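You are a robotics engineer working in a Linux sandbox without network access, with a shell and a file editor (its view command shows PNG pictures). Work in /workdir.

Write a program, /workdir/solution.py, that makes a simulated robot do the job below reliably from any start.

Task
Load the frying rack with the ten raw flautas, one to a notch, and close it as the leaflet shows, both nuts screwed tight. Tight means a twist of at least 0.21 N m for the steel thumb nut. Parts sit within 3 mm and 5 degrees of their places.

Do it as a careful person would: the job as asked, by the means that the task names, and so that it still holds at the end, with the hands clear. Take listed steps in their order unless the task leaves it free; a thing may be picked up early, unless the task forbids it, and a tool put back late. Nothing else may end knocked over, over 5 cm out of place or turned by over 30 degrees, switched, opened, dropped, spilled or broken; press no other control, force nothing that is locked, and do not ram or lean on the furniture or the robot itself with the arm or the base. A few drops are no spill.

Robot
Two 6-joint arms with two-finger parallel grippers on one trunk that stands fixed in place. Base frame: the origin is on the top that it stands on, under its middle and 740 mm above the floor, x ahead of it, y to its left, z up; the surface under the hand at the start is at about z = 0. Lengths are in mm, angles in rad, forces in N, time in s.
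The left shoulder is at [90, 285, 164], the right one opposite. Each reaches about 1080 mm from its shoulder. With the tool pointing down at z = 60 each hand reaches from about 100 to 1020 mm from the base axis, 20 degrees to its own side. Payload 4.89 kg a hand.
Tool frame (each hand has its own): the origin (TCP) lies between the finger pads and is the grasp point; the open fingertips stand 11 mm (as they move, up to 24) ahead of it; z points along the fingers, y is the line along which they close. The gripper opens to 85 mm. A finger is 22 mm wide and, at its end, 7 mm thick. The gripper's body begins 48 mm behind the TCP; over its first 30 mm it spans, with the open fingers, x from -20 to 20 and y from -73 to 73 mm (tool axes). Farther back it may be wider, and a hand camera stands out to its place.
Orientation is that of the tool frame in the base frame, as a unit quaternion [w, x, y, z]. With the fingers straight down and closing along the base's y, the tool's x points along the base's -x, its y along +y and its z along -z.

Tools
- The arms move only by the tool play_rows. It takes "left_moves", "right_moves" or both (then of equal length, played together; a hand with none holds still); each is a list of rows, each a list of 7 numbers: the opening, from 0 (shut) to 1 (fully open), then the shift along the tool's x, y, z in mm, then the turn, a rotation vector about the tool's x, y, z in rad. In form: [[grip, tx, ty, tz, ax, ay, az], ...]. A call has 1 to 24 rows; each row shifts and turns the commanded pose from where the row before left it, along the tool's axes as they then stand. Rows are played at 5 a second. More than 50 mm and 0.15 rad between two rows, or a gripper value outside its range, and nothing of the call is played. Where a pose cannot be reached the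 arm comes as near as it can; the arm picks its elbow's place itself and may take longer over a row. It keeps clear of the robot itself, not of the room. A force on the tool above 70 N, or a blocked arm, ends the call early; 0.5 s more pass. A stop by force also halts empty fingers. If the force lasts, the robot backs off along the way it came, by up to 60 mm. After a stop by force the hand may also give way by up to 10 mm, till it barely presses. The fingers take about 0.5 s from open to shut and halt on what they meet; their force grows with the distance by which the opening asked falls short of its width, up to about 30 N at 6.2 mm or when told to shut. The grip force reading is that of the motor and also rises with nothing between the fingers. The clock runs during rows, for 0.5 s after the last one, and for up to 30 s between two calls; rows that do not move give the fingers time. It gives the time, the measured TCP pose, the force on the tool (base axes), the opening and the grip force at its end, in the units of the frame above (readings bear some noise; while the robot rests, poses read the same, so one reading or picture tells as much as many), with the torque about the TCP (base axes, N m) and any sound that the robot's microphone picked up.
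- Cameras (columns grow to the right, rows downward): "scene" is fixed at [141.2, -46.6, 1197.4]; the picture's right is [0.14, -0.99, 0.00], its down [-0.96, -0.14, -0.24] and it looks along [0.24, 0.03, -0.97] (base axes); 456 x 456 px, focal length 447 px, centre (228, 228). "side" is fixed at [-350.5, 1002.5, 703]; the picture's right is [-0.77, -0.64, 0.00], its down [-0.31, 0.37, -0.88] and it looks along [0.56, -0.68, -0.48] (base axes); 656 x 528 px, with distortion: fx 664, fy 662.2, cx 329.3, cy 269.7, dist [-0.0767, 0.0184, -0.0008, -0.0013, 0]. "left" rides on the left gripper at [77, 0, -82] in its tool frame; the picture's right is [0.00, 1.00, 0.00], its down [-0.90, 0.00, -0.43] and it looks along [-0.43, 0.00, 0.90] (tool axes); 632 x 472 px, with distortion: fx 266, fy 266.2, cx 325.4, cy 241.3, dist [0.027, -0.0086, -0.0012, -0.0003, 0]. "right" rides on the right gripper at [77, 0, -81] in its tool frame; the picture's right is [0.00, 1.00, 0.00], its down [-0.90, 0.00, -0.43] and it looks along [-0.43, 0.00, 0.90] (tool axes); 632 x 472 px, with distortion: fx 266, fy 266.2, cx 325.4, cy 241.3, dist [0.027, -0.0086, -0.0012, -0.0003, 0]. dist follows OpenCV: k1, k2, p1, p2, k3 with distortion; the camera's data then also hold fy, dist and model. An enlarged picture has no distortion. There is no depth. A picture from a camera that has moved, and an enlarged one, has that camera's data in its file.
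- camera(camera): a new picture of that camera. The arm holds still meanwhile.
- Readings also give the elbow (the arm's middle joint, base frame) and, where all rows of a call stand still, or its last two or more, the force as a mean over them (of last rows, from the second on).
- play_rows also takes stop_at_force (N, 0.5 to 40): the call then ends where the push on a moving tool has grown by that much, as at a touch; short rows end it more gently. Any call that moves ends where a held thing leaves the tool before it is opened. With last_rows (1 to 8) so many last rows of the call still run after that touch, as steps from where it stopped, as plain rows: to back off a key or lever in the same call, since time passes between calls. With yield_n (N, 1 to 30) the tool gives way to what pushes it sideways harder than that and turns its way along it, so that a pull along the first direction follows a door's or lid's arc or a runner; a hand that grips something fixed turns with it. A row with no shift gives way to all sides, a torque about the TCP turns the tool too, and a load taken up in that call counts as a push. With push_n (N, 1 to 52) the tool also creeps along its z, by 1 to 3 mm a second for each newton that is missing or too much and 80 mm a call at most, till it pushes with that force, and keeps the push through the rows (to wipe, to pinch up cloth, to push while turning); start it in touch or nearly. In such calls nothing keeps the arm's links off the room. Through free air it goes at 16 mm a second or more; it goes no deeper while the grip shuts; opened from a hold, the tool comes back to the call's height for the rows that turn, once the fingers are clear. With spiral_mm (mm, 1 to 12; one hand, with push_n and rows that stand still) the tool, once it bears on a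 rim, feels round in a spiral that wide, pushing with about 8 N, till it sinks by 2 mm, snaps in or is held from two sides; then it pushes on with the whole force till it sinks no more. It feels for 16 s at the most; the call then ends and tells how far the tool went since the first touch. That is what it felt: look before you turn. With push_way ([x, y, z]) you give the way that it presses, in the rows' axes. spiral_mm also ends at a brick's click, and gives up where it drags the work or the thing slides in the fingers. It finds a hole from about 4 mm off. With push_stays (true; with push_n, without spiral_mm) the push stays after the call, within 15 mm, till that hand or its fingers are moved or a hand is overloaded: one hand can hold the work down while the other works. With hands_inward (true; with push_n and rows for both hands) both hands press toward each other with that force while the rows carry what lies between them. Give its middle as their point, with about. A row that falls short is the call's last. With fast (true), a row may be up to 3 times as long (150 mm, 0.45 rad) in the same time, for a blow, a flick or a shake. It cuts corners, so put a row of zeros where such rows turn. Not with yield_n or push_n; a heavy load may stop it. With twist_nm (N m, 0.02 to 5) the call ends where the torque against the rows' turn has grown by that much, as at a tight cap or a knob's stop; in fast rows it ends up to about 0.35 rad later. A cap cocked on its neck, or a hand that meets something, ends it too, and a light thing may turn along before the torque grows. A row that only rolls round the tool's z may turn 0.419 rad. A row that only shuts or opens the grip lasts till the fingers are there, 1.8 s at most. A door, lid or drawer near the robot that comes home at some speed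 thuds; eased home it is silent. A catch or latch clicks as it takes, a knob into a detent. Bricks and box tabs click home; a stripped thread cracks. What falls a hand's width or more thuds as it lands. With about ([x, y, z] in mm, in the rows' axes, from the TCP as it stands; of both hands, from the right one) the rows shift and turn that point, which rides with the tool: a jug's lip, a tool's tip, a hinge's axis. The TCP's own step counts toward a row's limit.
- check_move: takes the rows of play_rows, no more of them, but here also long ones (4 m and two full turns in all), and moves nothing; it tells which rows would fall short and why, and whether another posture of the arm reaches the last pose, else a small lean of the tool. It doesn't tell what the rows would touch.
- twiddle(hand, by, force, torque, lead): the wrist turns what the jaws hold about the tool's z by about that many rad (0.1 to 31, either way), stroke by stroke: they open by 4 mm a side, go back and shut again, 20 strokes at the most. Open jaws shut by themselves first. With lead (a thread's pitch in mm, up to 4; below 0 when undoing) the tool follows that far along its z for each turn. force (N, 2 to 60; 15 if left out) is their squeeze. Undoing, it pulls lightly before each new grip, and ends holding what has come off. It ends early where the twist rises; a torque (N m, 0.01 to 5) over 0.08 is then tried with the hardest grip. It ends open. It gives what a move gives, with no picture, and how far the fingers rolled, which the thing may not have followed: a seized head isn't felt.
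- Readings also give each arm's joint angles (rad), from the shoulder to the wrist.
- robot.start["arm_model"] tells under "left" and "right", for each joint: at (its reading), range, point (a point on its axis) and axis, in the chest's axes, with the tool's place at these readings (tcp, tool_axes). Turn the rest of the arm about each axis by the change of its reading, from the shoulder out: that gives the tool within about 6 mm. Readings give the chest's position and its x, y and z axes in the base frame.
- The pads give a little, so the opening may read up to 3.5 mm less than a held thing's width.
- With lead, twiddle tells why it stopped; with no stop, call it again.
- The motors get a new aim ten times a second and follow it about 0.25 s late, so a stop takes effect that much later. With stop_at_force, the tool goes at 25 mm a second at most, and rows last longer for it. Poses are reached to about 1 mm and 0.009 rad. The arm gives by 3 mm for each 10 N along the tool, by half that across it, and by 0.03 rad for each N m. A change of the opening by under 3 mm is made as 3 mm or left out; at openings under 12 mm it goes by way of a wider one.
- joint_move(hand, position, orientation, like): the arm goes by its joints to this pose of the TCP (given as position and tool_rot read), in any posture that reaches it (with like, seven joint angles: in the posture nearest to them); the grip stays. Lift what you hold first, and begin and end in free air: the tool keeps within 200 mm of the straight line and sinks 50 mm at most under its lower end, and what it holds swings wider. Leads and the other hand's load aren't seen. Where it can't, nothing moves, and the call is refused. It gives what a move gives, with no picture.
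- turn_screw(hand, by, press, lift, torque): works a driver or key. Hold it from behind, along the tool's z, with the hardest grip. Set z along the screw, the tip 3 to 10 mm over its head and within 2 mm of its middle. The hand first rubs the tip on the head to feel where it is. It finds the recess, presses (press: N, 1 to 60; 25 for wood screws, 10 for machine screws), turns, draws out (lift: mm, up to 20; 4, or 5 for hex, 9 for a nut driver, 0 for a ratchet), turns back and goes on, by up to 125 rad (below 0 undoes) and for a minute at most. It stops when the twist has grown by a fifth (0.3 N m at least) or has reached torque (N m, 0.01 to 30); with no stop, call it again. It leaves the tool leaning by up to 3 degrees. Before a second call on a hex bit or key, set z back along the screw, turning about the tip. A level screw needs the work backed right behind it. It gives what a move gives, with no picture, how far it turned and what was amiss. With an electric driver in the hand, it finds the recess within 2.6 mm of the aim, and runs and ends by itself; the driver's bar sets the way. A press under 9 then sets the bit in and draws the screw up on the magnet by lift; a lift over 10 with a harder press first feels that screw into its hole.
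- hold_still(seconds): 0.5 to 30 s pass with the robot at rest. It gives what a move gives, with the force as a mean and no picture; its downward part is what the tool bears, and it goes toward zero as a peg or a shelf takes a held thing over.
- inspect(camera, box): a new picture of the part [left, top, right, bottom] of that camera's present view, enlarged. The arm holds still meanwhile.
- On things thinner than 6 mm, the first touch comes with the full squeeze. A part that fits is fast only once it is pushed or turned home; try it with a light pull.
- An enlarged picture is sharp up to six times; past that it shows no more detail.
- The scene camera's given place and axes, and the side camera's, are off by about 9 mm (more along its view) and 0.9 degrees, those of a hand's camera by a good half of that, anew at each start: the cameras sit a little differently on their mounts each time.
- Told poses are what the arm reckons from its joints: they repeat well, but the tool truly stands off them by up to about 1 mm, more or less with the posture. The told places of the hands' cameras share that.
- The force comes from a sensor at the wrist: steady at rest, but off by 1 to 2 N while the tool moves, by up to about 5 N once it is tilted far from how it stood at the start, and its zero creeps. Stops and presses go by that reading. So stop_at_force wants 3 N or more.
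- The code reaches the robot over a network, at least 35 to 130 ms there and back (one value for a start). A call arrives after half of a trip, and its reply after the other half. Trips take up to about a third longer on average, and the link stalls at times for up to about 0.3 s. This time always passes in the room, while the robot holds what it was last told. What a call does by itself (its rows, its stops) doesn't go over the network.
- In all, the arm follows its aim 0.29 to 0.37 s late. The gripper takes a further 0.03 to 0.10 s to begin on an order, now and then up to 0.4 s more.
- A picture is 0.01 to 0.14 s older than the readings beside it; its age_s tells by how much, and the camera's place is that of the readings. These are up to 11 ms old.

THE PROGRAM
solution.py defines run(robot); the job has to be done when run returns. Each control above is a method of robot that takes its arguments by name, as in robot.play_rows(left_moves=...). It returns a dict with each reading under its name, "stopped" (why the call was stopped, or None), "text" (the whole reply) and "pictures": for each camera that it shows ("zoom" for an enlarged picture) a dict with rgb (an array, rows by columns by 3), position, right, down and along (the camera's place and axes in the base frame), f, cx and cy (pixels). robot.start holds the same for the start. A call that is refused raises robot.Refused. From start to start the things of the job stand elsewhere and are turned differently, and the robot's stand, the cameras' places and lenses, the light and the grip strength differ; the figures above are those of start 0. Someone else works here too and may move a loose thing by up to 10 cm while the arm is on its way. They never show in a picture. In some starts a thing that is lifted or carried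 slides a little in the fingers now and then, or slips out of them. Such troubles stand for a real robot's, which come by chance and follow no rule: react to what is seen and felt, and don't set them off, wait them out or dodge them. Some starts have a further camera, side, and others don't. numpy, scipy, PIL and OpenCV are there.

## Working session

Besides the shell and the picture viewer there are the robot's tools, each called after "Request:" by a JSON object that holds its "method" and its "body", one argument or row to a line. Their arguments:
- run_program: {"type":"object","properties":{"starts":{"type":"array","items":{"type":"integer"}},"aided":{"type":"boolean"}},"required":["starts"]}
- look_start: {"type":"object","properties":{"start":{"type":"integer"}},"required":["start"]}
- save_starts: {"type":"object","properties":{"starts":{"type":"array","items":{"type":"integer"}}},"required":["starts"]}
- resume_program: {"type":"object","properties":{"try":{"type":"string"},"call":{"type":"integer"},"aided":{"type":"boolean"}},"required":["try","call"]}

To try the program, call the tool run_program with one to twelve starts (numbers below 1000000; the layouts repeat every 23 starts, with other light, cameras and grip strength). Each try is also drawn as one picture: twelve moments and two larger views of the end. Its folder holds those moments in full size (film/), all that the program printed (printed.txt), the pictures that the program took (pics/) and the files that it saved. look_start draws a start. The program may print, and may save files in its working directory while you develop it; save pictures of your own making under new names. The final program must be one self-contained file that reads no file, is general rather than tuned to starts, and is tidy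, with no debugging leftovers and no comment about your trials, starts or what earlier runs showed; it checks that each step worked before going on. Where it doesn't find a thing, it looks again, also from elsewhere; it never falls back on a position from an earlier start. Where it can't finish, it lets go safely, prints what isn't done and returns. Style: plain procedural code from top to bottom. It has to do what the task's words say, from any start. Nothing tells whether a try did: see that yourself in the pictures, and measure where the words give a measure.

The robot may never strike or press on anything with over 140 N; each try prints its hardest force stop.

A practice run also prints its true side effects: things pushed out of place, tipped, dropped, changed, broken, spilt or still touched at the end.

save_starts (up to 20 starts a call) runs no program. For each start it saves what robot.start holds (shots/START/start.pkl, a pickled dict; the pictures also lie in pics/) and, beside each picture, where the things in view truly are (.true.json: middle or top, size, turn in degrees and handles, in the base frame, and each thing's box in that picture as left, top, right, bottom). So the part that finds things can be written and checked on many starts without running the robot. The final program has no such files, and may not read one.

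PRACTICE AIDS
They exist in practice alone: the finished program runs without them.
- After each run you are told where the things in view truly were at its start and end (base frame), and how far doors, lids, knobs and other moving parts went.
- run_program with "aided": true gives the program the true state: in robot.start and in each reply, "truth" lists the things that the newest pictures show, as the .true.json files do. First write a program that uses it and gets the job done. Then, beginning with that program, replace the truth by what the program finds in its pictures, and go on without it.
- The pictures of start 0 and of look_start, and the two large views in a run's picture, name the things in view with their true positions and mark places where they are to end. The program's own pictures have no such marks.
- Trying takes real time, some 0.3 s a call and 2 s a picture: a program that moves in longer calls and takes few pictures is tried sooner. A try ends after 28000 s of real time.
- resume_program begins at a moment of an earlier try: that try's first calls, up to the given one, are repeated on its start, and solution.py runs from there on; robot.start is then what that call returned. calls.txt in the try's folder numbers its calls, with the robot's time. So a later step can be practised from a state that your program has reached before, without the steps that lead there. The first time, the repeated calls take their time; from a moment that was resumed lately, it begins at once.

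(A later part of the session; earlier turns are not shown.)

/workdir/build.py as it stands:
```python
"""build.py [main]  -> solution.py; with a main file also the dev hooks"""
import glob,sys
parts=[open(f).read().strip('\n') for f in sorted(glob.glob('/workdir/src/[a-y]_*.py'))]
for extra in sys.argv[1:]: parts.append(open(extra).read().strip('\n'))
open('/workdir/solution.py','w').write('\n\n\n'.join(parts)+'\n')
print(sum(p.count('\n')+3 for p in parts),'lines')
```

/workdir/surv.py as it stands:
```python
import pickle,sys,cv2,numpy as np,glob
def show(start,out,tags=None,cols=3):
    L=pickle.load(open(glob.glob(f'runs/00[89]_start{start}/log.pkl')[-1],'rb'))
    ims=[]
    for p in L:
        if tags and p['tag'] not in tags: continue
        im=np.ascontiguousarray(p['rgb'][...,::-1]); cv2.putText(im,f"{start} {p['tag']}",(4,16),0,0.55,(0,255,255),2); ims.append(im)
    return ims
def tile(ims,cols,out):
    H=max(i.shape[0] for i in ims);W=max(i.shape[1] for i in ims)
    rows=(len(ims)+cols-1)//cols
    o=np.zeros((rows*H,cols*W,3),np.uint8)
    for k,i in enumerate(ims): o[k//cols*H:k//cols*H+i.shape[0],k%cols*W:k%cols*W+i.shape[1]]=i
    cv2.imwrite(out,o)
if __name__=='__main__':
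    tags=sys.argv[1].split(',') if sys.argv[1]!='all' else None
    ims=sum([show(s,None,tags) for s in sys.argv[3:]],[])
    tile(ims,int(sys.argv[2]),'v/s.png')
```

View /workdir/sheet_end.png

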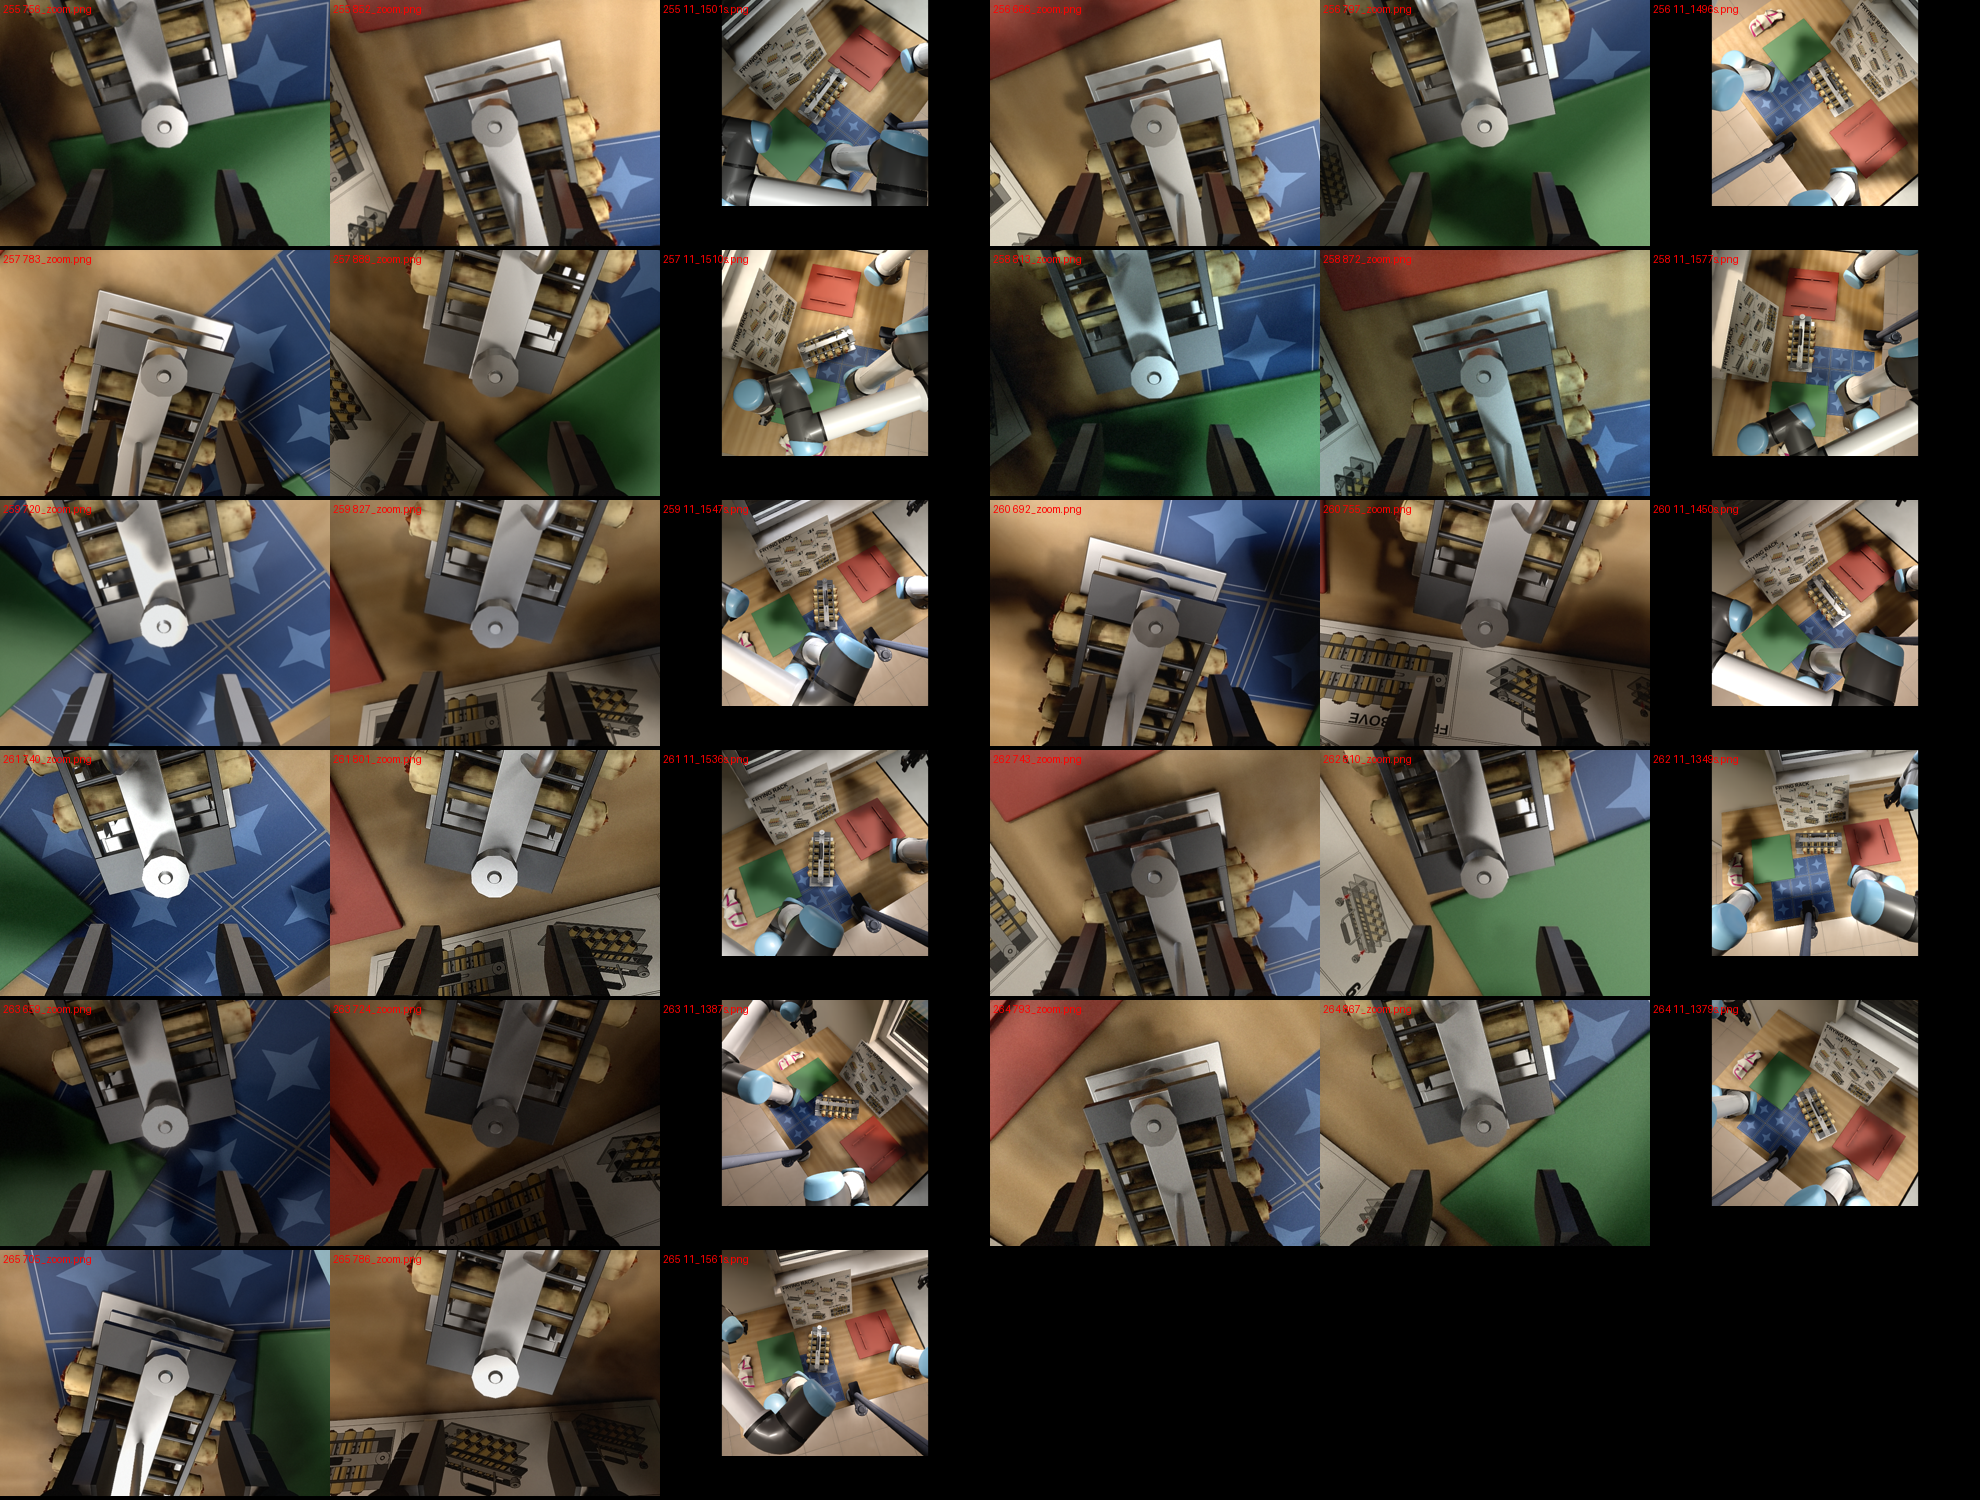

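```bash
cd /workdir; sed -n 530,640p solution.py; cat runs/058_start266/pics/1206_zoom.json; echo; cat resm.py | head -80; cat hooks.py | head -80; sed -n 1130,1212p solution.py
```

```text
# ---------------------------------------------------------------- pictures
# A picture is a dict with rgb, the camera's frame, f, its centre, and the edges found in it.
BINS = 12


def camera_frame(T):
    return T @ CAMERA @ S["mount"][S["hand"]]


def shoot(points, margin):
    """An enlarged picture from the hand's camera that shows these points with a margin round them."""
    points = apply(inverse(camera_frame(tool())), np.reshape(points, (-1, 3)))
    lens, depth = S["lens"][S["hand"]], np.maximum(points[:, 2:], 40.0)
    low = ((points[:, :2] - margin) * lens["f"] / depth).min(0)
    high = ((points[:, :2] + margin) * lens["f"] / depth).max(0)
    size = np.array(lens["rgb"].shape[1::-1])
    half = size * np.clip(max((high - low) / size), 1 / 6, 1) / 2
    middle = np.clip((low + high) / 2 + [lens["cx"], lens["cy"]], half, size - half)
    corners = [int(round(v)) for v in (*middle - half, *middle + half)]
    zoom = call("inspect", camera=S["hand"], box=corners)["pictures"]["zoom"]
    axes = Rotation.from_matrix(np.column_stack([zoom["right"], zoom["down"], zoom["along"]]))
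    T = shift(*reading("position")) @ turn(*axes.as_rotvec()) @ turn(*-rotvec(CAMERA))
    hands = [dict(solid, frame=T @ solid["frame"], half=solid["half"] + 1) for solid in fingers(reading("width"))]
    return dict(rgb=zoom["rgb"], tool=T, frame=camera_frame(T), f=zoom["f"], hands=hands,
                centre=np.array([zoom["cx"], zoom["cy"]]) - 0.5)


def project(picture, points):
    p = apply(inverse(picture["frame"]), points)
    return picture["centre"] + picture["f"] * p[..., :2] / np.maximum(p[..., 2:], 1.0)


def on_level(picture, pixels, z):
    """Where the rays through pixels meet the level z."""
    eye = place_of(picture)
    rays = np.insert((pixels - picture["centre"]) / picture["f"], 2, 1.0, axis=-1) @ picture["frame"][:3, :3].T
    return eye + rays * (z - eye[2]) / np.minimum(rays[..., 2:], -1e-3)


def in_view(picture, pixels, border=3):
    return ((pixels > border) & (pixels < np.array(picture["rgb"].shape[1::-1]) - 1 - border)).all(-1)


def sample(image, pixels):
    pixels = np.float32(pixels).reshape(1, -1, 2)
    rows = [cv2.remap(image, pixels[:, i:i + 30000], None, cv2.INTER_LINEAR, borderMode=cv2.BORDER_REPLICATE)[0]
            for i in range(0, pixels.shape[1], 30000)]
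    return np.concatenate(rows)


def yellowness(rgb):
    return np.minimum(rgb[..., 0], rgb[..., 1]) - rgb[..., 2]


def find_edges(image, light, blur, contrast):
    """Points on the edges in an image, finer than a pixel, and the directions in which the edges run."""
    image, light = cv2.GaussianBlur(image, (0, 0), blur), cv2.GaussianBlur(light, (0, 0), 1.2 + blur)
    gx, gy = cv2.Sobel(image, -1, 1, 0) / 8, cv2.Sobel(image, -1, 0, 1) / 8
    xx, yy, xy = (gx * gx).mean(2), (gy * gy).mean(2), (gx * gy).mean(2)
    strength = np.sqrt((xx + yy + np.hypot(xx - yy, 2 * xy)) / 2)
    noise = np.percentile(strength[(light > 5) & (light < 245)], 35)
    v, u = np.nonzero(strength > np.maximum(2.3 * noise, contrast * light / 2.5 / np.hypot(blur, 1)))
    angle = np.arctan2(2 * xy[v, u], (xx - yy)[v, u]) / 2
    pixels, across = np.stack([u, v], 1), np.stack([np.cos(angle), np.sin(angle)], 1)
    before, here, after = sample(strength, pixels - across), strength[v, u], sample(strength, pixels + across)
    beside = np.minimum(*(sample(strength, pixels + side * 3.5 * blur * across) for side in (-1, 1)))
    peak = (here > before) & (here >= after) & (here - beside > 1.6 * noise) & (here > 1.6 * beside)
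    offset = (after - before)[peak] / (4 * here - 2 * before - 2 * after)[peak]
    return pixels[peak] + offset[:, None] * across[peak], across[peak] @ [[0, 1], [-1, 0]]


def bin_of(ways):
    return np.int32(np.round(np.arctan2(ways[..., 1], ways[..., 0]) / np.pi * BINS)) % BINS


def edge_gaps(pixels, ways, size):
    """For each direction an image of how far the nearest edge that runs that way is."""
    pixels = np.int32(np.round(pixels))
    inside = ((pixels >= 0) & (pixels < size)).all(1)
    (u, v), angle = pixels[inside].T, np.arctan2(ways[inside, 1], ways[inside, 0]) / np.pi * BINS
    blank = np.ones((BINS, size[1], size[0]), np.uint8)
    for near in (-0.6, 0, 0.6):
        blank[np.int32(np.round(angle + near)) % BINS, v, u] = 0
    return np.stack([np.minimum(cv2.distanceTransform(b, cv2.DIST_L2, 3), 999) for b in blank])


def keyed(pixels, ways):
    """Edge points with their directions as further coordinates, so that nearness takes both."""
    return np.column_stack([pixels, 3 * (ways[:, 0] ** 2 - ways[:, 1] ** 2), 6 * ways[:, 0] * ways[:, 1]])


def edges(picture, part):
    """The edges of a picture that suit a part; they are worked out once. Where the picture names known things, their
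    edges are left out."""
    name = "dough edges" if part["kind"] == "flauta" else "edges"
    if name not in picture:
        rgb, size = np.float32(picture["rgb"]), pixel_size(picture, place_of(part))
        light = rgb.mean(2)
        if name == "edges":
            pixels, ways = find_edges(rgb, light, 0.8, 0.04)
        else:
            dough = np.dstack([yellowness(rgb), 0.35 * light])
            pixels, ways = find_edges(dough, light + 40, np.clip(1.1 / size, 1, 4), 0.07)
        for thing in picture.get("known", ()):
            known, runs = trace(picture, *outline(thing, place_of(picture), 1.5, solids_but(thing)))
            strange = cKDTree(keyed(size * known, runs)).query(keyed(size * pixels, ways))[0] > 1.8
            pixels, ways = pixels[strange], ways[strange]
        picture[name] = dict(pixels=pixels, ways=ways, tree=cKDTree(keyed(pixels, ways)),
                             gaps=edge_gaps(pixels, ways, picture["rgb"].shape[1::-1]))
    return picture[name]

{"position": [250.3, -204.0, 242.8], "right": [-0.2572, 0.9664, -0.0026], "down": [0.872, 0.2332, 0.4304], "along": [0.4165, 0.1084, -0.9027], "f": 1107.8, "cx": 325.8, "cy": 394.7, "age_s": 0.027}
"""resm.py go.py run:start:call ...: builds solution.py that resumes with whichever saved state fits robot.start"""
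import sys,pickle,glob,base64,zlib,subprocess,os
import numpy as np
table=[]
for arg in sys.argv[2:]:
    run,start,call=arg.split(':')
    d=glob.glob(f'/workdir/runs/{int(run):03d}_start{start}')[0]
    c='/tmp/cache/'+d.split('/')[-1]+'/states.pkl'
    states=pickle.load(open(c,'rb')) if os.path.exists(c) else pickle.load(open(d+'/log.pkl','rb'))[1]
    st=states[int(call)]; st.setdefault('homes',[]); st.setdefault('setbacks',0); st.setdefault('to seek',set()); st.setdefault('not found',[]); st.setdefault('searches',0)
    table.append((st['aim'][st['hand']][:3,3].round(1).tolist(),st['hand'],int(call),base64.b64encode(zlib.compress(pickle.dumps(st))).decode()))
    print(arg,table[-1][:3],st['to seek'],len(st['homes']),[(p['kind'],p['frame'][:3,3].round()) for p in st['parts'] if 'seat' not in p and p['kind'] in('tier','grid','handle')])
open('/tmp/resume.py','w').write(open(sys.argv[1]).read()+f'''
def main(robot):
    spot, hand, n, packed = min({table!r}, key=lambda e: norm(np.array(robot.start[e[1] + "_position"]) - e[0]))
    resume(robot, packed)
    DEV["calls"] = n
    DEV["limit"] = n + 160
    go()
''')
subprocess.run(['python3','/workdir/build.py','hooks.py','/tmp/resume.py'],cwd='/workdir')
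# ======== development hooks (not part of the final program)
import base64, pickle, time, traceback, zlib
np.set_printoptions(precision=2, suppress=True, linewidth=200)
DEV = dict(calls=0, pics=[], states={}, depth=0, log=open("log.txt", "w"), t0=time.time())
def say(*a):
    print("[%d t=%.0f w=%.0f]" % (DEV["calls"], S.get("reading", {}).get("t", 0), time.time() - DEV["t0"]), "  " * DEV["depth"], *a, file=DEV["log"], flush=True)
def brief(v):
    if isinstance(v, dict) and "kind" in v:
        F = v["frame"]
        return "%s%s yaw%.1f z%s L%.2f" % (v["kind"], F[:3, 3].round(1), np.degrees(heading(F)), F[:3, 2].round(3), v.get("likeness", 0))
    if isinstance(v, dict) and "rgb" in v: return "pic%s" % v.get("n")
    if isinstance(v, np.ndarray) and v.shape == (4, 4):
        lean, yaw = lean_and_yaw(v)
        return "T%s yaw%.2f lean%s" % (v[:3, 3].round(1), yaw, lean[:2].round(3)) if v[2, 2] < 0 else "F%s" % v[:3, 3].round(1)
    if isinstance(v, (list, tuple)): return "[" + ", ".join(brief(x) for x in v[:3]) + ("..%d" % len(v) if len(v) > 3 else "") + "]"
    if callable(v): return "fn"
    if isinstance(v, (float, np.floating)): return "%.2f" % v
    return str(v)[:60]
def logged(name, after=None, enter=True):
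    inner = globals()[name]
    def wrapper(*a, **k):
        if enter: say(name, *map(brief, a))
        DEV["depth"] += 1
        try:
            r = inner(*a, **k)
        except Exception as e:
            DEV["depth"] -= 1; say(name, "raised", type(e).__name__, e); raise
        DEV["depth"] -= 1
        if after: say(name, "->", after(r, *a))
        return r
    globals()[name] = wrapper
def snapshot():
    return pickle.loads(pickle.dumps({k: v for k, v in S.items() if k not in ("robot", "reading", "lens")}))
_call, _shoot, _fill, _run, _fit, _likeness = call, shoot, work_on, run, fit, likeness
DEV["fits"] = []
def fit(*a, **k):
    r = _fit(*a, **k); DEV["fits"] = DEV["fits"][-3:] + [r]; return r
def likeness(picture, part, *a):
    r = _likeness(picture, part, *a)
    if "play" in part: DEV["L"] = r
    return r
def call(name, **k):
    DEV["calls"] += 1
    if DEV["calls"] > DEV.get("limit", 1600): raise RuntimeError("call limit")
    r = _call(name, **k)
    if name in ("twiddle",) or "spiral_mm" in k or "push_n" in k: say(name, {a: b for a, b in k.items() if "moves" not in a and a != "hand"}, {a: b for a, b in r.items() if not a.startswith(("left_", "right_", "chest")) and a not in ("text", "t", "pictures")}, tool()[:3, 3], reading("force"), reading("wrist_torque"), reading("width"))
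    elif r.get("stopped"): "changed by as much" in r["stopped"] or say("STOP", r["stopped"][:200], tool()[:3, 3], reading("force"))
    for key in r:
        if "fall short" in key and DEV.get("verbose"): say(r[key][-170:])
        if "sound" in key or "hear" in key: say("SOUND", key, r[key])
    return r
def shoot(*a):
    p = _shoot(*a); p["n"] = len(DEV["pics"])
    DEV["pics"].append(dict({k: p[k] for k in ("tool", "frame", "f", "centre", "hands", "n")}, png=cv2.imencode(".png", p["rgb"])[1], state=snapshot(), call=DEV["calls"], width=float(reading("width"))))
    return p
def work_on(kind, seat, *a):
    DEV["states"][DEV["calls"]] = snapshot(); say("==== FILL", kind, seat[:3, 3])
    _fill(kind, seat, *a)
state = lambda r, *a: "%s at %s F%s M%s w%.1f g%.1f" % (r, tool()[:3, 3].round(1), reading("force"), reading("wrist_torque"), reading("width"), reading("grip_force"))
logged("find_rack", lambda r: brief(S["rack"]))
logged("calibrate", lambda r: "%s %s %s" % (S["mount"][S["hand"]][:3, 3], 1000 * rotvec(S["mount"][S["hand"]]), brief(S["rack"])))
logged("look_at", lambda r, *a: "%s %s" % (brief(r), a[0]), False)
logged("candidates", lambda r, p, k, s, l, *a: "%s %s: %s" % (k, l, " ".join("%s%.2f" % (place_of(q).round(), q["likeness"]) for q in sorted(r, key=lambda q: -q["likeness"])[:12])), False)
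logged("choose_grip", lambda r, *a: S["hand"] + " " + brief(r), False)
_note = note
def note(part, *a):
    k = len(DEV["pics"]); r = _note(part, *a)
    if len(DEV["pics"]) > k: say("note", brief(part), "->", r, [brief(f) for f in DEV["fits"][-2:]])
    return r
logged("refit", lambda r, part, pics, s: "%s %s %s" % (r, brief(pics), brief(part)), False)
logged("follow_rack", lambda r, p, *s: "%s %s L%.2f" % (brief(p), brief(S["rack"])[:-19], DEV["L"]), False)
logged("look_in_hand", lambda r, p: "%s %s %s rot%s kept %.2f slid %.2f %s" % (r, brief(p), S["held"]["in hand"][:3, 3], (1000 * S["held"]["in hand"][:3, 2]).round(), DEV["fits"][-2]["likeness"], DEV["fits"][-1]["likeness"], (inverse(tool()) @ DEV["fits"][-1]["frame"])[:3, 3]), False)
logged("choose_seat", lambda r, *a: brief(r), False)
logged("feel", lambda r, *a: "%s err%s" % (state(r), tool()[:3, 3] - a[0][:3, 3]), False)
logged("set_opening", lambda r, *a: "%s %s" % (a[0], state(r)), False)
logged("sits", lambda r, p, s: "%s %s L%.2f %s" % (r, p["kind"], s["likeness"], (inverse(p["frame"]) @ s["frame"])[:3, 3]), False)
logged("screw_on", lambda r, n: "rise %.1f stopped %s tight %s L%.2f" % (n["rise"], n["stopped"], n.get("tight"), DEV["fits"][-1]["likeness"]), False)
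logged("slide_down", lambda r, seat, *a: "height %.1f" % height_over(seat), False)
_play = play
def play(frames, **k):


def rack_shape(dots, plates):
    """The rack with all that is in it. Its dots, which a load shades, and the plates' edges are looked for as told."""
    load = [dict(solid, seen=solid["seen"] and plates and part["kind"] != "flauta") for part in S["parts"]
            if "seat" in part for solid in solids_of([dict(part, frame=part["seat"])])]
    return [solid if dots or not load else dict(solid, holes=[]) for solid in SHAPES["base"]] + load


def follow_rack(picture, slack, by_posts):
    """Corrects the place of the rack by a picture; by_posts leaves out the plates, which have play on them. A slack
    under 1 mm means that the rack was seen there a moment ago."""
    def fit_rack(rack, slack, plates):
        rack = dict(rack, shape=rack_shape(True, plates))
        return fit(rack, [picture], [slack, slack, 0.25, 0, 0, slack / 150], others=others)

    others = solids_of(part for part in S["parts"] if "seat" not in part and part is not S["rack"])
    known = flat(*place_of(S["rack"])[:2], S["floor"][S["hand"]], heading(S["rack"]["frame"]))
    found = fit_rack(dict(S["rack"], frame=known), slack, True)
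    least = 0.35 if S["rack is"] == "just found" or slack < 1 else 0.5
    if likeness(picture, dict(found, shape=rack_shape(False, True), play=1.0), others) < least:
        S["rack is"] = "lost"
        raise Setback("the rack isn't where it was")
    move_rack((fit_rack(found, 0.5, False) if by_posts else found)["frame"])


def calibrate():
    """Finds how the working hand's camera truly sits, from pictures of the rack from many sides."""
    anchors, sightings = DOTS[[0, 4, 40, 44, 80, 84]], []
    scale = np.array([8, 8, 8, 0.012, 0.012, 0.012])

    def misses(x):
        mount, points = shift(*x[:3]) @ turn(*x[3:6]), apply(flat(*x[6:]), anchors)
        return np.concatenate([0.3 * x[:6] / scale] + [
            (project(dict(picture, frame=picture["tool"] @ CAMERA @ mount), points) - pixels).ravel()
            * pixel_size(picture, points[0]) for picture, pixels in sightings])

    for away, yaw, pitch, aside in DRILL * 3:
        middle = place_of(S["rack"]) + [0, 0, 8]
        outward = np.arctan2(*(middle - shoulder())[1::-1])
        if not go_if_clear(viewing(middle, away, outward / 2 + yaw * SIDE[S["hand"]], pitch, aside * SIDE[S["hand"]])):
            continue
        picture = shoot(middle, 150)
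        guesses = [dict(S["rack"], frame=S["rack"]["frame"] @ turn(z=angle)) for angle in (-0.025, 0, 0.025)]
        slack = [3, 3, 5, 0.015, 0.015, 0.02]
        found = likeliest_first(fit(part, [picture], slack) for part in sweep(picture, guesses, 35, 6))[0]
        found = fit(found, [picture], slack)
        if found["likeness"] < 0.6:
            find_rack()
            continue
        sightings.append((picture, project(picture, apply(found["frame"], anchors))))
        while True:
            best = least_squares(misses, [0] * 6 + [*place_of(found), heading(found["frame"])],
                                 x_scale=[*scale, 8, 8, 8, 0.012])
            if best.fun.std() < 0.45 or len(sightings) == 1:
                break
            sightings.pop(0)
        S["mount"][S["hand"]] = shift(*best.x[:3]) @ turn(*best.x[3:6])
        move_rack(flat(*best.x[6:]))
        S["floor"][S["hand"]] = best.x[8]
        if len(sightings) >= 6:
            return
    raise GiveUp("the %s camera couldn't be calibrated" % S["hand"])


# ---------------------------------------------------------------- taking things
WIDTH = {"flauta": 23.2, "spacer": 22, "nut": 27, "tier": 14, "grid": 44.4, "handle": 18}  # between the pads
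SPARE = {"flauta": 14, "spacer": 16, "nut": 15, "tier": 16, "grid": 10, "handle": 22}  # more opening to come near it
RELEASE = {"flauta": 5, "spacer": 8, "nut": 9, "tier": 10, "grid": 8, "handle": 16}  # more opening to let it go
GIVE = {  # how far a part may slide and turn between the pads
    "flauta": (6, 0, 0.8, 0, 0.012, 0), "spacer": (4, 0, 3.5, 0, 0.1, 0), "nut": (4, 0, 3.5, 0, 0.1, 0),
    "tier": (4, 0, 3.5, 0, 0.1, 0), "grid": (4, 0, 3.5, 0.03, 0.1, 0), "handle": (0.7, 0, 3.5, 0.08, 0.004, 0)}
GRIPS = {  # cost, where the fingertips are along the part, across it and up it, and the hand's pitch
    "flauta": [(0, 20, 0, -4, 0.26), (1, 20, 0, -3, 0.5), (2, 0, 0, -5, 0), (7, 0, 0, -2.5, 0), (8, 34, 0, -4, 0.26),
               (8, -30, 0, -5, 0), (11, 30, 0, -2.5, 0), (12, 52, 0, -3, 0), (13, 52, 0, -3, -0.4)]
    + [(14 + 2 * z + x / 15, x, 0, z, 0) for z in (0, 1.5, 3) for x in (0, 30)],
    "tier": [(abs(x) / 6 + 0.7 * (z + 3) + 20 * abs(pitch), x, 0, z, pitch)
             for x, z, pitch in itertools.product((0, -25, 25, -45, 45), (-3, 1.5, 4), (0, -0.3, 0.3))],
    "grid": [(3 * abs(n) + 0.7 * (z + 3) + 20 * abs(pitch), x, n * ROD_PITCH, z, pitch)
             for x, n, z, pitch in itertools.product((-22.5, 22.5), range(-2, 3), (-3, 1, 2.4), (0, -0.3, 0.3))],
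    "handle": [(abs(x) / 5 + 0.4 * (z + 14) + 20 * abs(pitch), x, 0, z, pitch)
               for x, z, pitch in itertools.product((0, -20, 20), (-10, -3), (0, -0.3, 0.3))]}
SOFT_GRIP = 21.4  # the opening that holds a flauta without denting it
```

Request:
{"method": "save_starts", "body": {
  "starts": [266]
}}

```text
shots/266: start.pkl, pics/000_scene.true.json, pics/000_right.true.json, pics/000_left.true.json, pics/000_side.true.json
```

```bash
cd /workdir; cat dev.py; sed -n 80,140p hooks.py; cat ed.py; ls runs/*/log.pkl | wc -l; du -sh /tmp/cache 2>/dev/null; nproc; free -g; grep -l "nut\[[^]]*\] yaw[-0-9.]* z\[[^]]* -1\. *\]\|nut\[[^]]*\] yaw[-0-9.]* z\[[^]]* -0\.9" runs/*/log.txt
```

```text
"""offline helpers: exec the modules, load pictures, draw overlays"""
import glob,pickle,sys,time
for f in sorted(glob.glob('/workdir/src/[a-y]_*.py')): exec(compile(open(f).read(),f,'exec'))
from surv import tile
np.set_printoptions(precision=2,suppress=True,linewidth=170)
def raw(p,c=np.zeros(6)):
    T=np.eye(4); T[:3,:3]=Rotation.from_matrix(np.stack([p['right'],p['down'],p['along']],1)).as_matrix(); T[:3,3]=p['position']
    return (dict(rgb=p['rgb'],frame=T@shift(*c[:3])@turn(*c[3:]),f=p['f'],centre=np.array([p['cx'],p['cy']])-0.5,hands=[],tag=p.get('tag')))
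def survey_pics(start):
    return {p['tag']:p for p in pickle.load(open(sorted(glob.glob(f'/workdir/runs/00[89]_start{start}/log.pkl'))[-1],'rb'))}
def overlay(pic,parts,others=(),gamma=0.7,show=None,text='',scale=1):
    im=np.ascontiguousarray((255*(pic['rgb'][...,::-1]/255.)**gamma).astype(np.uint8))
    if scale!=1: im=cv2.resize(im,None,fx=scale,fy=scale,interpolation=cv2.INTER_CUBIC)
    P=lambda q: tuple(int(round(v)) for v in (q+0.5)*scale-0.5)
    if show:
        for q in edges(pic,dict(parts[0],kind=show) if parts else dict(kind=show,frame=shift(*centre_of(pic))))['pixels']: u,v=P(q); im[min(v,im.shape[0]-1),min(u,im.shape[1]-1)]=(255,255,0)
    for part in parts:
        pts,w=seen_outline(pic,part,others)
        if not len(pts): continue
        m=match(pic,part,pts,w)[1]; ok=abs(m)<1.7*leeway(pic,part)
        for q,o in zip(project(pic,pts),ok): cv2.circle(im,P(q),1,(0,255,0) if o else (255,0,255),-1)
        cv2.putText(im,f"{part['kind'][:3]} {likeness(pic,part,others):.2f}",P(project(pic,part['frame'][:3,3])+[12,-12]),0,0.45,(0,255,255),1)
    cv2.putText(im,text,(4,16),0,0.55,(0,255,255),2)
    return im
def pose(part):
    F=part['frame']; return f"{part['kind']} {F[:3,3].round(1)} yaw {np.degrees(heading(F)):.1f} z-axis {F[:3,2].round(2)} like {part.get('likeness',0):.2f}"
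def calibrated(s,run='010'):
    r,LOG=pickle.load(open(f'/workdir/runs/{run}_start{s}/log.pkl','rb')); cal=pickle.load(open(f'/workdir/v/cal{s}.pkl','rb'))
    out=[]
    for p in LOG:
        x=cal[p['hand']]; out.append(dict(p,frame=p['tool']@CAMERA@shift(*x[:3])@turn(*x[3:6])))
    return dict(r,frame=flat(*cal['right'][6:10])),out
def centre_of(p,z=0): return on_level(p,np.array([315.5,235.5]),z)
def logof(run,start=None):
    d=sorted(glob.glob(f'/workdir/runs/{int(run):03d}_start{start if start is not None else "*"}'))[0]
    pics,states=pickle.load(open(d+'/log.pkl','rb'))
    for p in pics: p['rgb']=cv2.imdecode(p['png'],1)
    return pics,states
def enter(p):
    S.clear(); S.update(pickle.loads(pickle.dumps(p['state']))); return p
def ortho(p,F,u0,u1,v0,v1,res,grid=10,gamma=0.8):
    """rectify onto the x-y plane of frame F (x to the right, y up)"""
    X,Y=np.meshgrid(np.arange(u0,u1,res),np.arange(v1,v0,-res))
    uv=project(p,apply(F,np.stack([X,Y,0*X],-1).reshape(-1,3))).reshape(*X.shape,2).astype(np.float32)
    im=cv2.remap(np.ascontiguousarray((255*(p['rgb'][...,::-1]/255.)**gamma).astype(np.uint8)),uv[...,0],uv[...,1],cv2.INTER_CUBIC)
    for x in np.arange(np.ceil(u0/grid)*grid,u1,grid):
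        for y in np.arange(np.ceil(v0/grid)*grid,v1,grid): cv2.circle(im,(int(round((x-u0)/res)),int(round((v1-y)/res))),1,(0,255,0),-1)
        if round(x/grid)%2==0: cv2.putText(im,'%d'%x,(int((x-u0)/res)-8,12),0,0.4,(0,255,255),1)
    for y in np.arange(np.ceil(v0/grid)*grid,v1,grid):
        if round(y/grid)%2==0: cv2.putText(im,'%d'%y,(0,int((v1-y)/res)+4),0,0.4,(0,255,255),1)
    return im
class Lazy:
    """the pictures of a try, loaded one at a time"""
    def __init__(self,d): self.d=d; self.n=len(glob.glob(d+'/[0-9]*.pkl'))
    def __len__(self): return self.n
    def __getitem__(self,i):
        if isinstance(i,slice): return (self[k] for k in range(*i.indices(self.n)))
        if i>=self.n: raise IndexError
        p=pickle.load(open(f'{self.d}/{i%self.n}.pkl','rb')); p['rgb']=cv2.imdecode(p.pop('png'),1); return p
def logof(run,start=None):
    import os
    d=sorted(glob.glob(f'/workdir/runs/{int(run):03d}_start{start if start is not None else "*"}'))[0]
    c='/tmp/cache/'+d.split('/')[-1]
    if not os.path.exists(c+'/states.pkl'):
        os.makedirs(c,exist_ok=True); pics,states=pickle.load(open(d+'/log.pkl','rb'))
        for i,p in enumerate(pics): pickle.dump(p,open(f'{c}/{i}.pkl','wb'))
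        pickle.dump(states,open(c+'/states.pkl','wb')); del pics
    return Lazy(c),pickle.load(open(c+'/states.pkl','rb'))
def enter(p):
    S.clear(); S.update(pickle.loads(pickle.dumps(p['state']))); S.setdefault('to seek',set()); S.setdefault('not found',[]); S.setdefault('searches',0); return p
def add_board(x,y,yaw): S['parts'].append(dict(kind='board',frame=flat(x,y,0,np.radians(yaw))))
def play(frames, **k):
    r = _play(frames, **k)
    if len(frames) == 11 and not k and norm(frames[0][:3, 3] - frames[-1][:3, 3]) < 0.01: say("rub", state(r), tool()[:3, 3] - frames[-1][:3, 3])
    return r
logged("travel", lambda r, g: brief(g), False)
for _n in ("drag", "set_down", "back_off", "forget", "put_in"): logged(_n)
def run(robot):
    try:
        main(robot) if "main" in globals() else _run(robot)
    except Exception:
        say(traceback.format_exc()); print(traceback.format_exc()[-600:])
    for part in S["parts"]: say("END", brief(part), "seated" if "seat" in part else "")
    DEV["states"][DEV["calls"]] = snapshot()
    pickle.dump((DEV["pics"], DEV["states"]), open("log.pkl", "wb"))
def resume(robot, packed):
    S.update(pickle.loads(zlib.decompress(base64.b64decode(packed))), robot=robot, reading=robot.start)
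    S["lens"] = {h: dict(rgb=np.zeros((472, 632, 3)), f=266.0, cx=325.4, cy=241.3) for h in SIDE}
def sub(name,old,new,count=1):
    import glob
    p=glob.glob(f'/workdir/src/{name}_*.py')[0] if len(name)==1 else name
    s=open(p).read(); assert s.count(old)>=1,('NOT FOUND',old[:70]); assert count!=1 or s.count(old)==1,('MANY',old[:70])
    open(p,'w').write(s.replace(old,new))
def func(name,fn,new):
    """replace a whole top-level function"""
    import glob,re
    p=glob.glob(f'/workdir/src/{name}_*.py')[0]; s=open(p).read()
    m=re.search(r'^def '+fn+r'\(.*?(?=\n\n\n\S|\n*\Z)',s,re.S|re.M); assert m,fn
    open(p,'w').write(s[:m.start()]+new.strip('\n')+s[m.end():])
114
3.3G	/tmp/cache
2
               total        used        free      shared  buff/cache   available
Mem:               3           0           3           0           0           3
Swap:              0           0           0
runs/021_start115/log.txt
runs/024_start127/log.txt
runs/024_start128/log.txt
runs/025_start150/log.txt
runs/026_start147/log.txt
runs/032_start173/log.txt
runs/032_start177/log.txt
runs/032_start190/log.txt
runs/034_start173/log.txt
runs/035_start173/log.txt
runs/038_start222/log.txt
runs/042_start220/log.txt
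runs/042_start224/log.txt
runs/044_start232/log.txt
runs/044_start235/log.txt
runs/047_start243/log.txt
runs/047_start244/log.txt
runs/047_start252/log.txt
```

```bash
cd /workdir; df -h /tmp /workdir | cat; grep -c "refit -> .* nut" runs/0[2-5]*/log.txt | awk -F: '{s+=$2} END{print s}'; grep -H "refit -> .* nut\[[^]]*\] yaw[-0-9.]* z\[[^]]* -\(1\.\|0\.[89]\)" runs/*/log.txt | cut -c1-220; echo; grep -H "refit -> .* nut" runs/047_start243/log.txt | cut -c1-200
```

```text
Filesystem      Size  Used Avail Use% Mounted on
/dev/vda        252G   14G   68G  17% /
/dev/vda        252G   14G   68G  17% /
747
runs/021_start115/log.txt:[602 t=983 w=1869]  refit -> True [pic110] nut[ 389.8 -343.6   13.8] yaw-0.1 z[-0. -0. -1.] L0.94
runs/021_start115/log.txt:[604 t=988 w=1874]  refit -> True [pic110, pic111] nut[ 389.5 -343.2   14.1] yaw-0.1 z[-0. -0. -1.] L0.89
runs/021_start115/log.txt:[644 t=1075 w=2020]  refit -> False [pic122] nut[373.1 -54.2  91.3] yaw-58.3 z[ 0.52 -0.85  0.02] L0.56
runs/024_start127/log.txt:[595 t=970 w=1548]  refit -> True [pic102] nut[ 116.  -162.7    5.9] yaw0.1 z[ 0. -0. -1.] L0.91
runs/024_start127/log.txt:[597 t=975 w=1554]  refit -> True [pic102, pic103] nut[ 115.8 -162.4    5.6] yaw0.0 z[ 0. -0. -1.] L0.84
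runs/025_start150/log.txt:[618 t=1358 w=2456]  refit -> True [pic137] nut[196.8  41.2   5.5] yaw0.2 z[ 0. -0. -1.] L0.89
runs/025_start150/log.txt:[620 t=1363 w=2462]  refit -> True [pic137, pic138] nut[196.9  40.5   6. ] yaw0.3 z[ 0. -0. -1.] L0.87
runs/032_start177/log.txt:[579 t=851 w=1405]  refit -> True [pic105] nut[ 164.5 -405.5    6.1] yaw0.0 z[ 0. -0. -1.] L0.83
runs/032_start177/log.txt:[581 t=856 w=1411]  refit -> True [pic105, pic106] nut[ 164.8 -405.6    6.6] yaw0.1 z[ 0. -0. -1.] L0.81
runs/032_start177/log.txt:[591 t=873 w=1431]  refit -> True [pic107] nut[ 148.3 -400.7    6.4] yaw0.1 z[ 0. -0. -1.] L0.91
runs/032_start177/log.txt:[593 t=878 w=1437]  refit -> True [pic107, pic108] nut[ 147.9 -401.1    6. ] yaw0.0 z[ 0. -0. -1.] L0.88
runs/032_start177/log.txt:[605 t=891 w=1455]  refit -> True [pic109] nut[ 148.4 -401.1    6.5] yaw0.0 z[ 0. -0. -1.] L0.88
runs/032_start177/log.txt:[607 t=896 w=1461]  refit -> True [pic109, pic110] nut[ 148.5 -401.     6.6] yaw0.1 z[ 0. -0. -1.] L0.82
runs/032_start177/log.txt:[649 t=971 w=1589]  refit -> True [pic115] nut[225.3  -9.5  13.6] yaw-0.3 z[-0.01 -1.    0.  ] L0.47
runs/032_start177/log.txt:[651 t=976 w=1595]  refit -> False [pic115, pic116] nut[225.3  -9.5  13.6] yaw-0.3 z[-0.01 -1.    0.  ] L0.47
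runs/032_start190/log.txt:[640 t=955 w=1647]  refit -> True [pic108] nut[ 320.5 -266.9   13.9] yaw-0.1 z[-0. -0. -1.] L0.93
runs/032_start190/log.txt:[642 t=960 w=1653]  refit -> True [pic108, pic109] nut[ 320.4 -266.7   14.1] yaw-0.1 z[-0. -0. -1.] L0.90
runs/035_start173/log.txt:[529 t=817 w=187]  refit -> True [pic13] nut[229.8 134.2  94.2] yaw-109.1 z[-0.33 -0.94  0.  ] L0.82
runs/035_start173/log.txt:[531 t=822 w=191]  refit -> True [pic13, pic14] nut[229.7 134.1  94.4] yaw-109.3 z[-0.33 -0.94  0.  ] L0.80
runs/035_start173/log.txt:[636 t=1155 w=803]  refit -> True [pic31] nut[249.5  -8.8  12.8] yaw-179.8 z[ 0. -1.  0.] L0.90
runs/035_start173/log.txt:[638 t=1160 w=808]  refit -> True [pic31, pic32] nut[249.6  -9.1  13. ] yaw179.9 z[-0. -1.  0.] L0.86
runs/038_start215/log.txt:[749 t=1268 w=2019]  refit -> True [pic136] nut[275.  -85.   12.6] yaw-0.1 z[-0. -1. -0.] L0.87
runs/038_start215/log.txt:[751 t=1273 w=2023]  refit -> True [pic136, pic137] nut[275.  -85.3  13.5] yaw-0.1 z[-0. -1. -0.] L0.87
runs/042_start220/log.txt:[715 t=1233 w=1868]  refit -> True [pic140] nut[ 325.2 -184.3   12. ] yaw-180.0 z[ 0. -1.  0.] L0.84
runs/042_start220/log.txt:[717 t=1238 w=1873]  refit -> True [pic140, pic141] nut[ 325.3 -184.2   11.9] yaw-180.0 z[ 0. -1.  0.] L0.82
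runs/042_start220/log.txt:[815 t=1557 w=2517]  refit -> True [pic156] nut[ 325.1 -184.6   12.2] yaw-0.1 z[-0. -1.  0.] L0.87
runs/042_start220/log.txt:[817 t=1562 w=2522]  refit -> True [pic156, pic157] nut[ 325.1 -184.2   11.7] yaw-0.2 z[-0. -1.  0.] L0.85
runs/042_start224/log.txt:[1098 t=2162 w=3687]  refit -> False [pic230] nut[395.8 570.4  18.6] yaw163.0 z[-0.47 -0.88  0.05] L0.54
runs/044_start232/log.txt:[763 t=1274 w=2147]  refit -> True [pic141] nut[ 399.1 -517.5    5.7] yaw0.0 z[ 0. -0. -1.] L0.90
runs/044_start232/log.txt:[765 t=1279 w=2151]  refit -> True [pic141, pic142] nut[ 399.2 -517.5    5.7] yaw0.0 z[ 0. -0. -1.] L0.89
runs/044_start235/log.txt:[693 t=1216 w=2122]  refit -> True [pic132] nut[ 234.4 -631.5    5.9] yaw0.0 z[ 0. -0. -1.] L0.92
runs/044_start235/log.txt:[695 t=1220 w=2126]  refit -> True [pic132, pic133] nut[ 234.7 -631.1    6.2] yaw0.1 z[ 0. -0. -1.] L0.92
runs/047_start243/log.txt:[730 t=1269 w=2225]  refit -> True [pic145] nut[ 325.6 -185.2   12.5] yaw179.5 z[-0.01 -1.    0.  ] L0.86
runs/047_start243/log.txt:[732 t=1274 w=2230]  refit -> True [pic145, pic146] nut[ 325.6 -185.6   12.9] yaw179.6 z[-0.01 -1.    0.  ] L0.86
runs/047_start243/log.txt:[831 t=1592 w=2865]  refit -> True [pic161] nut[ 325.7 -184.8   12.8] yaw-179.5 z[ 0.01 -1.   -0.  ] L0.85
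runs/047_start243/log.txt:[833 t=1597 w=2869]  refit -> True [pic161, pic162] nut[ 325.6 -185.4   13.3] yaw-179.6 z[ 0.01 -1.   -0.  ] L0.84
runs/047_start252/log.txt:[798 t=1345 w=2553]  refit -> True [pic145] nut[ 188.6 -376.1    5.6] yaw0.0 z[ 0. -0. -1.] L0.73
runs/047_start252/log.txt:[800 t=1350 w=2558]  refit -> True [pic145, pic146] nut[ 188.5 -376.     5.4] yaw-0.1 z[-0. -0. -1.] L0.72

runs/047_start243/log.txt:[689 t=1199 w=2139]  refit -> True [pic139] nut[ 195.  -480.3   12.9] yaw-179.6 z[-1.   -0.01  0.  ] L0.79
runs/047_start243/log.txt:[691 t=1204 w=2144]  refit -> True [pic139, pic140] nut[ 195.  -480.3   13.1] yaw-179.6 z[-1.   -0.01  0.  ] L0.77
runs/047_start243/log.txt:[709 t=1231 w=2179]  refit -> True [pic142] nut[ 374.2 -185.2   13.5] yaw90.3 z[-1.   -0.01 -0.  ] L0.82
runs/047_start243/log.txt:[711 t=1236 w=2184]  refit -> True [pic142, pic143] nut[ 374.1 -185.3   13.8] yaw90.4 z[-1.   -0.01 -0.  ] L0.79
runs/047_start243/log.txt:[730 t=1269 w=2225]  refit -> True [pic145] nut[ 325.6 -185.2   12.5] yaw179.5 z[-0.01 -1.    0.  ] L0.86
runs/047_start243/log.txt:[732 t=1274 w=2230]  refit -> True [pic145, pic146] nut[ 325.6 -185.6   12.9] yaw179.6 z[-0.01 -1.    0.  ] L0.86
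runs/047_start243/log.txt:[751 t=1306 w=2277]  refit -> True [pic148] nut[ 426.  -159.4   13.4] yaw45.1 z[ 0. -0.  1.] L0.86
runs/047_start243/log.txt:[753 t=1311 w=2282]  refit -> True [pic148, pic149] nut[ 426.  -159.3   13.4] yaw45.1 z[ 0. -0.  1.] L0.86
runs/047_start243/log.txt:[790 t=1523 w=2782]  refit -> True [pic155] nut[ 192.1 -542.    12.9] yaw-174.5 z[-0.99 -0.1   0.  ] L0.84
runs/047_start243/log.txt:[792 t=1528 w=2787]  refit -> True [pic155, pic156] nut[ 192.  -542.    12.7] yaw-174.5 z[-0.99 -0.1   0.  ] L0.76
runs/047_start243/log.txt:[810 t=1555 w=2822]  refit -> True [pic158] nut[ 373.8 -184.    12.9] yaw-89.7 z[-1.   -0.01  0.  ] L0.81
runs/047_start243/log.txt:[812 t=1560 w=2827]  refit -> True [pic158, pic159] nut[ 373.6 -184.1   13.6] yaw-89.7 z[-1.   -0.01  0.  ] L0.80
runs/047_start243/log.txt:[831 t=1592 w=2865]  refit -> True [pic161] nut[ 325.7 -184.8   12.8] yaw-179.5 z[ 0.01 -1.   -0.  ] L0.85
runs/047_start243/log.txt:[833 t=1597 w=2869]  refit -> True [pic161, pic162] nut[ 325.6 -185.4   13.3] yaw-179.6 z[ 0.01 -1.   -0.  ] L0.84
runs/047_start243/log.txt:[852 t=1629 w=2915]  refit -> True [pic164] nut[ 425.1 -159.    13.8] yaw44.8 z[ 0. -0.  1.] L0.82
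runs/047_start243/log.txt:[854 t=1634 w=2920]  refit -> True [pic164, pic165] nut[ 425.2 -158.9   13.5] yaw44.8 z[ 0. -0.  1.] L0.82
```

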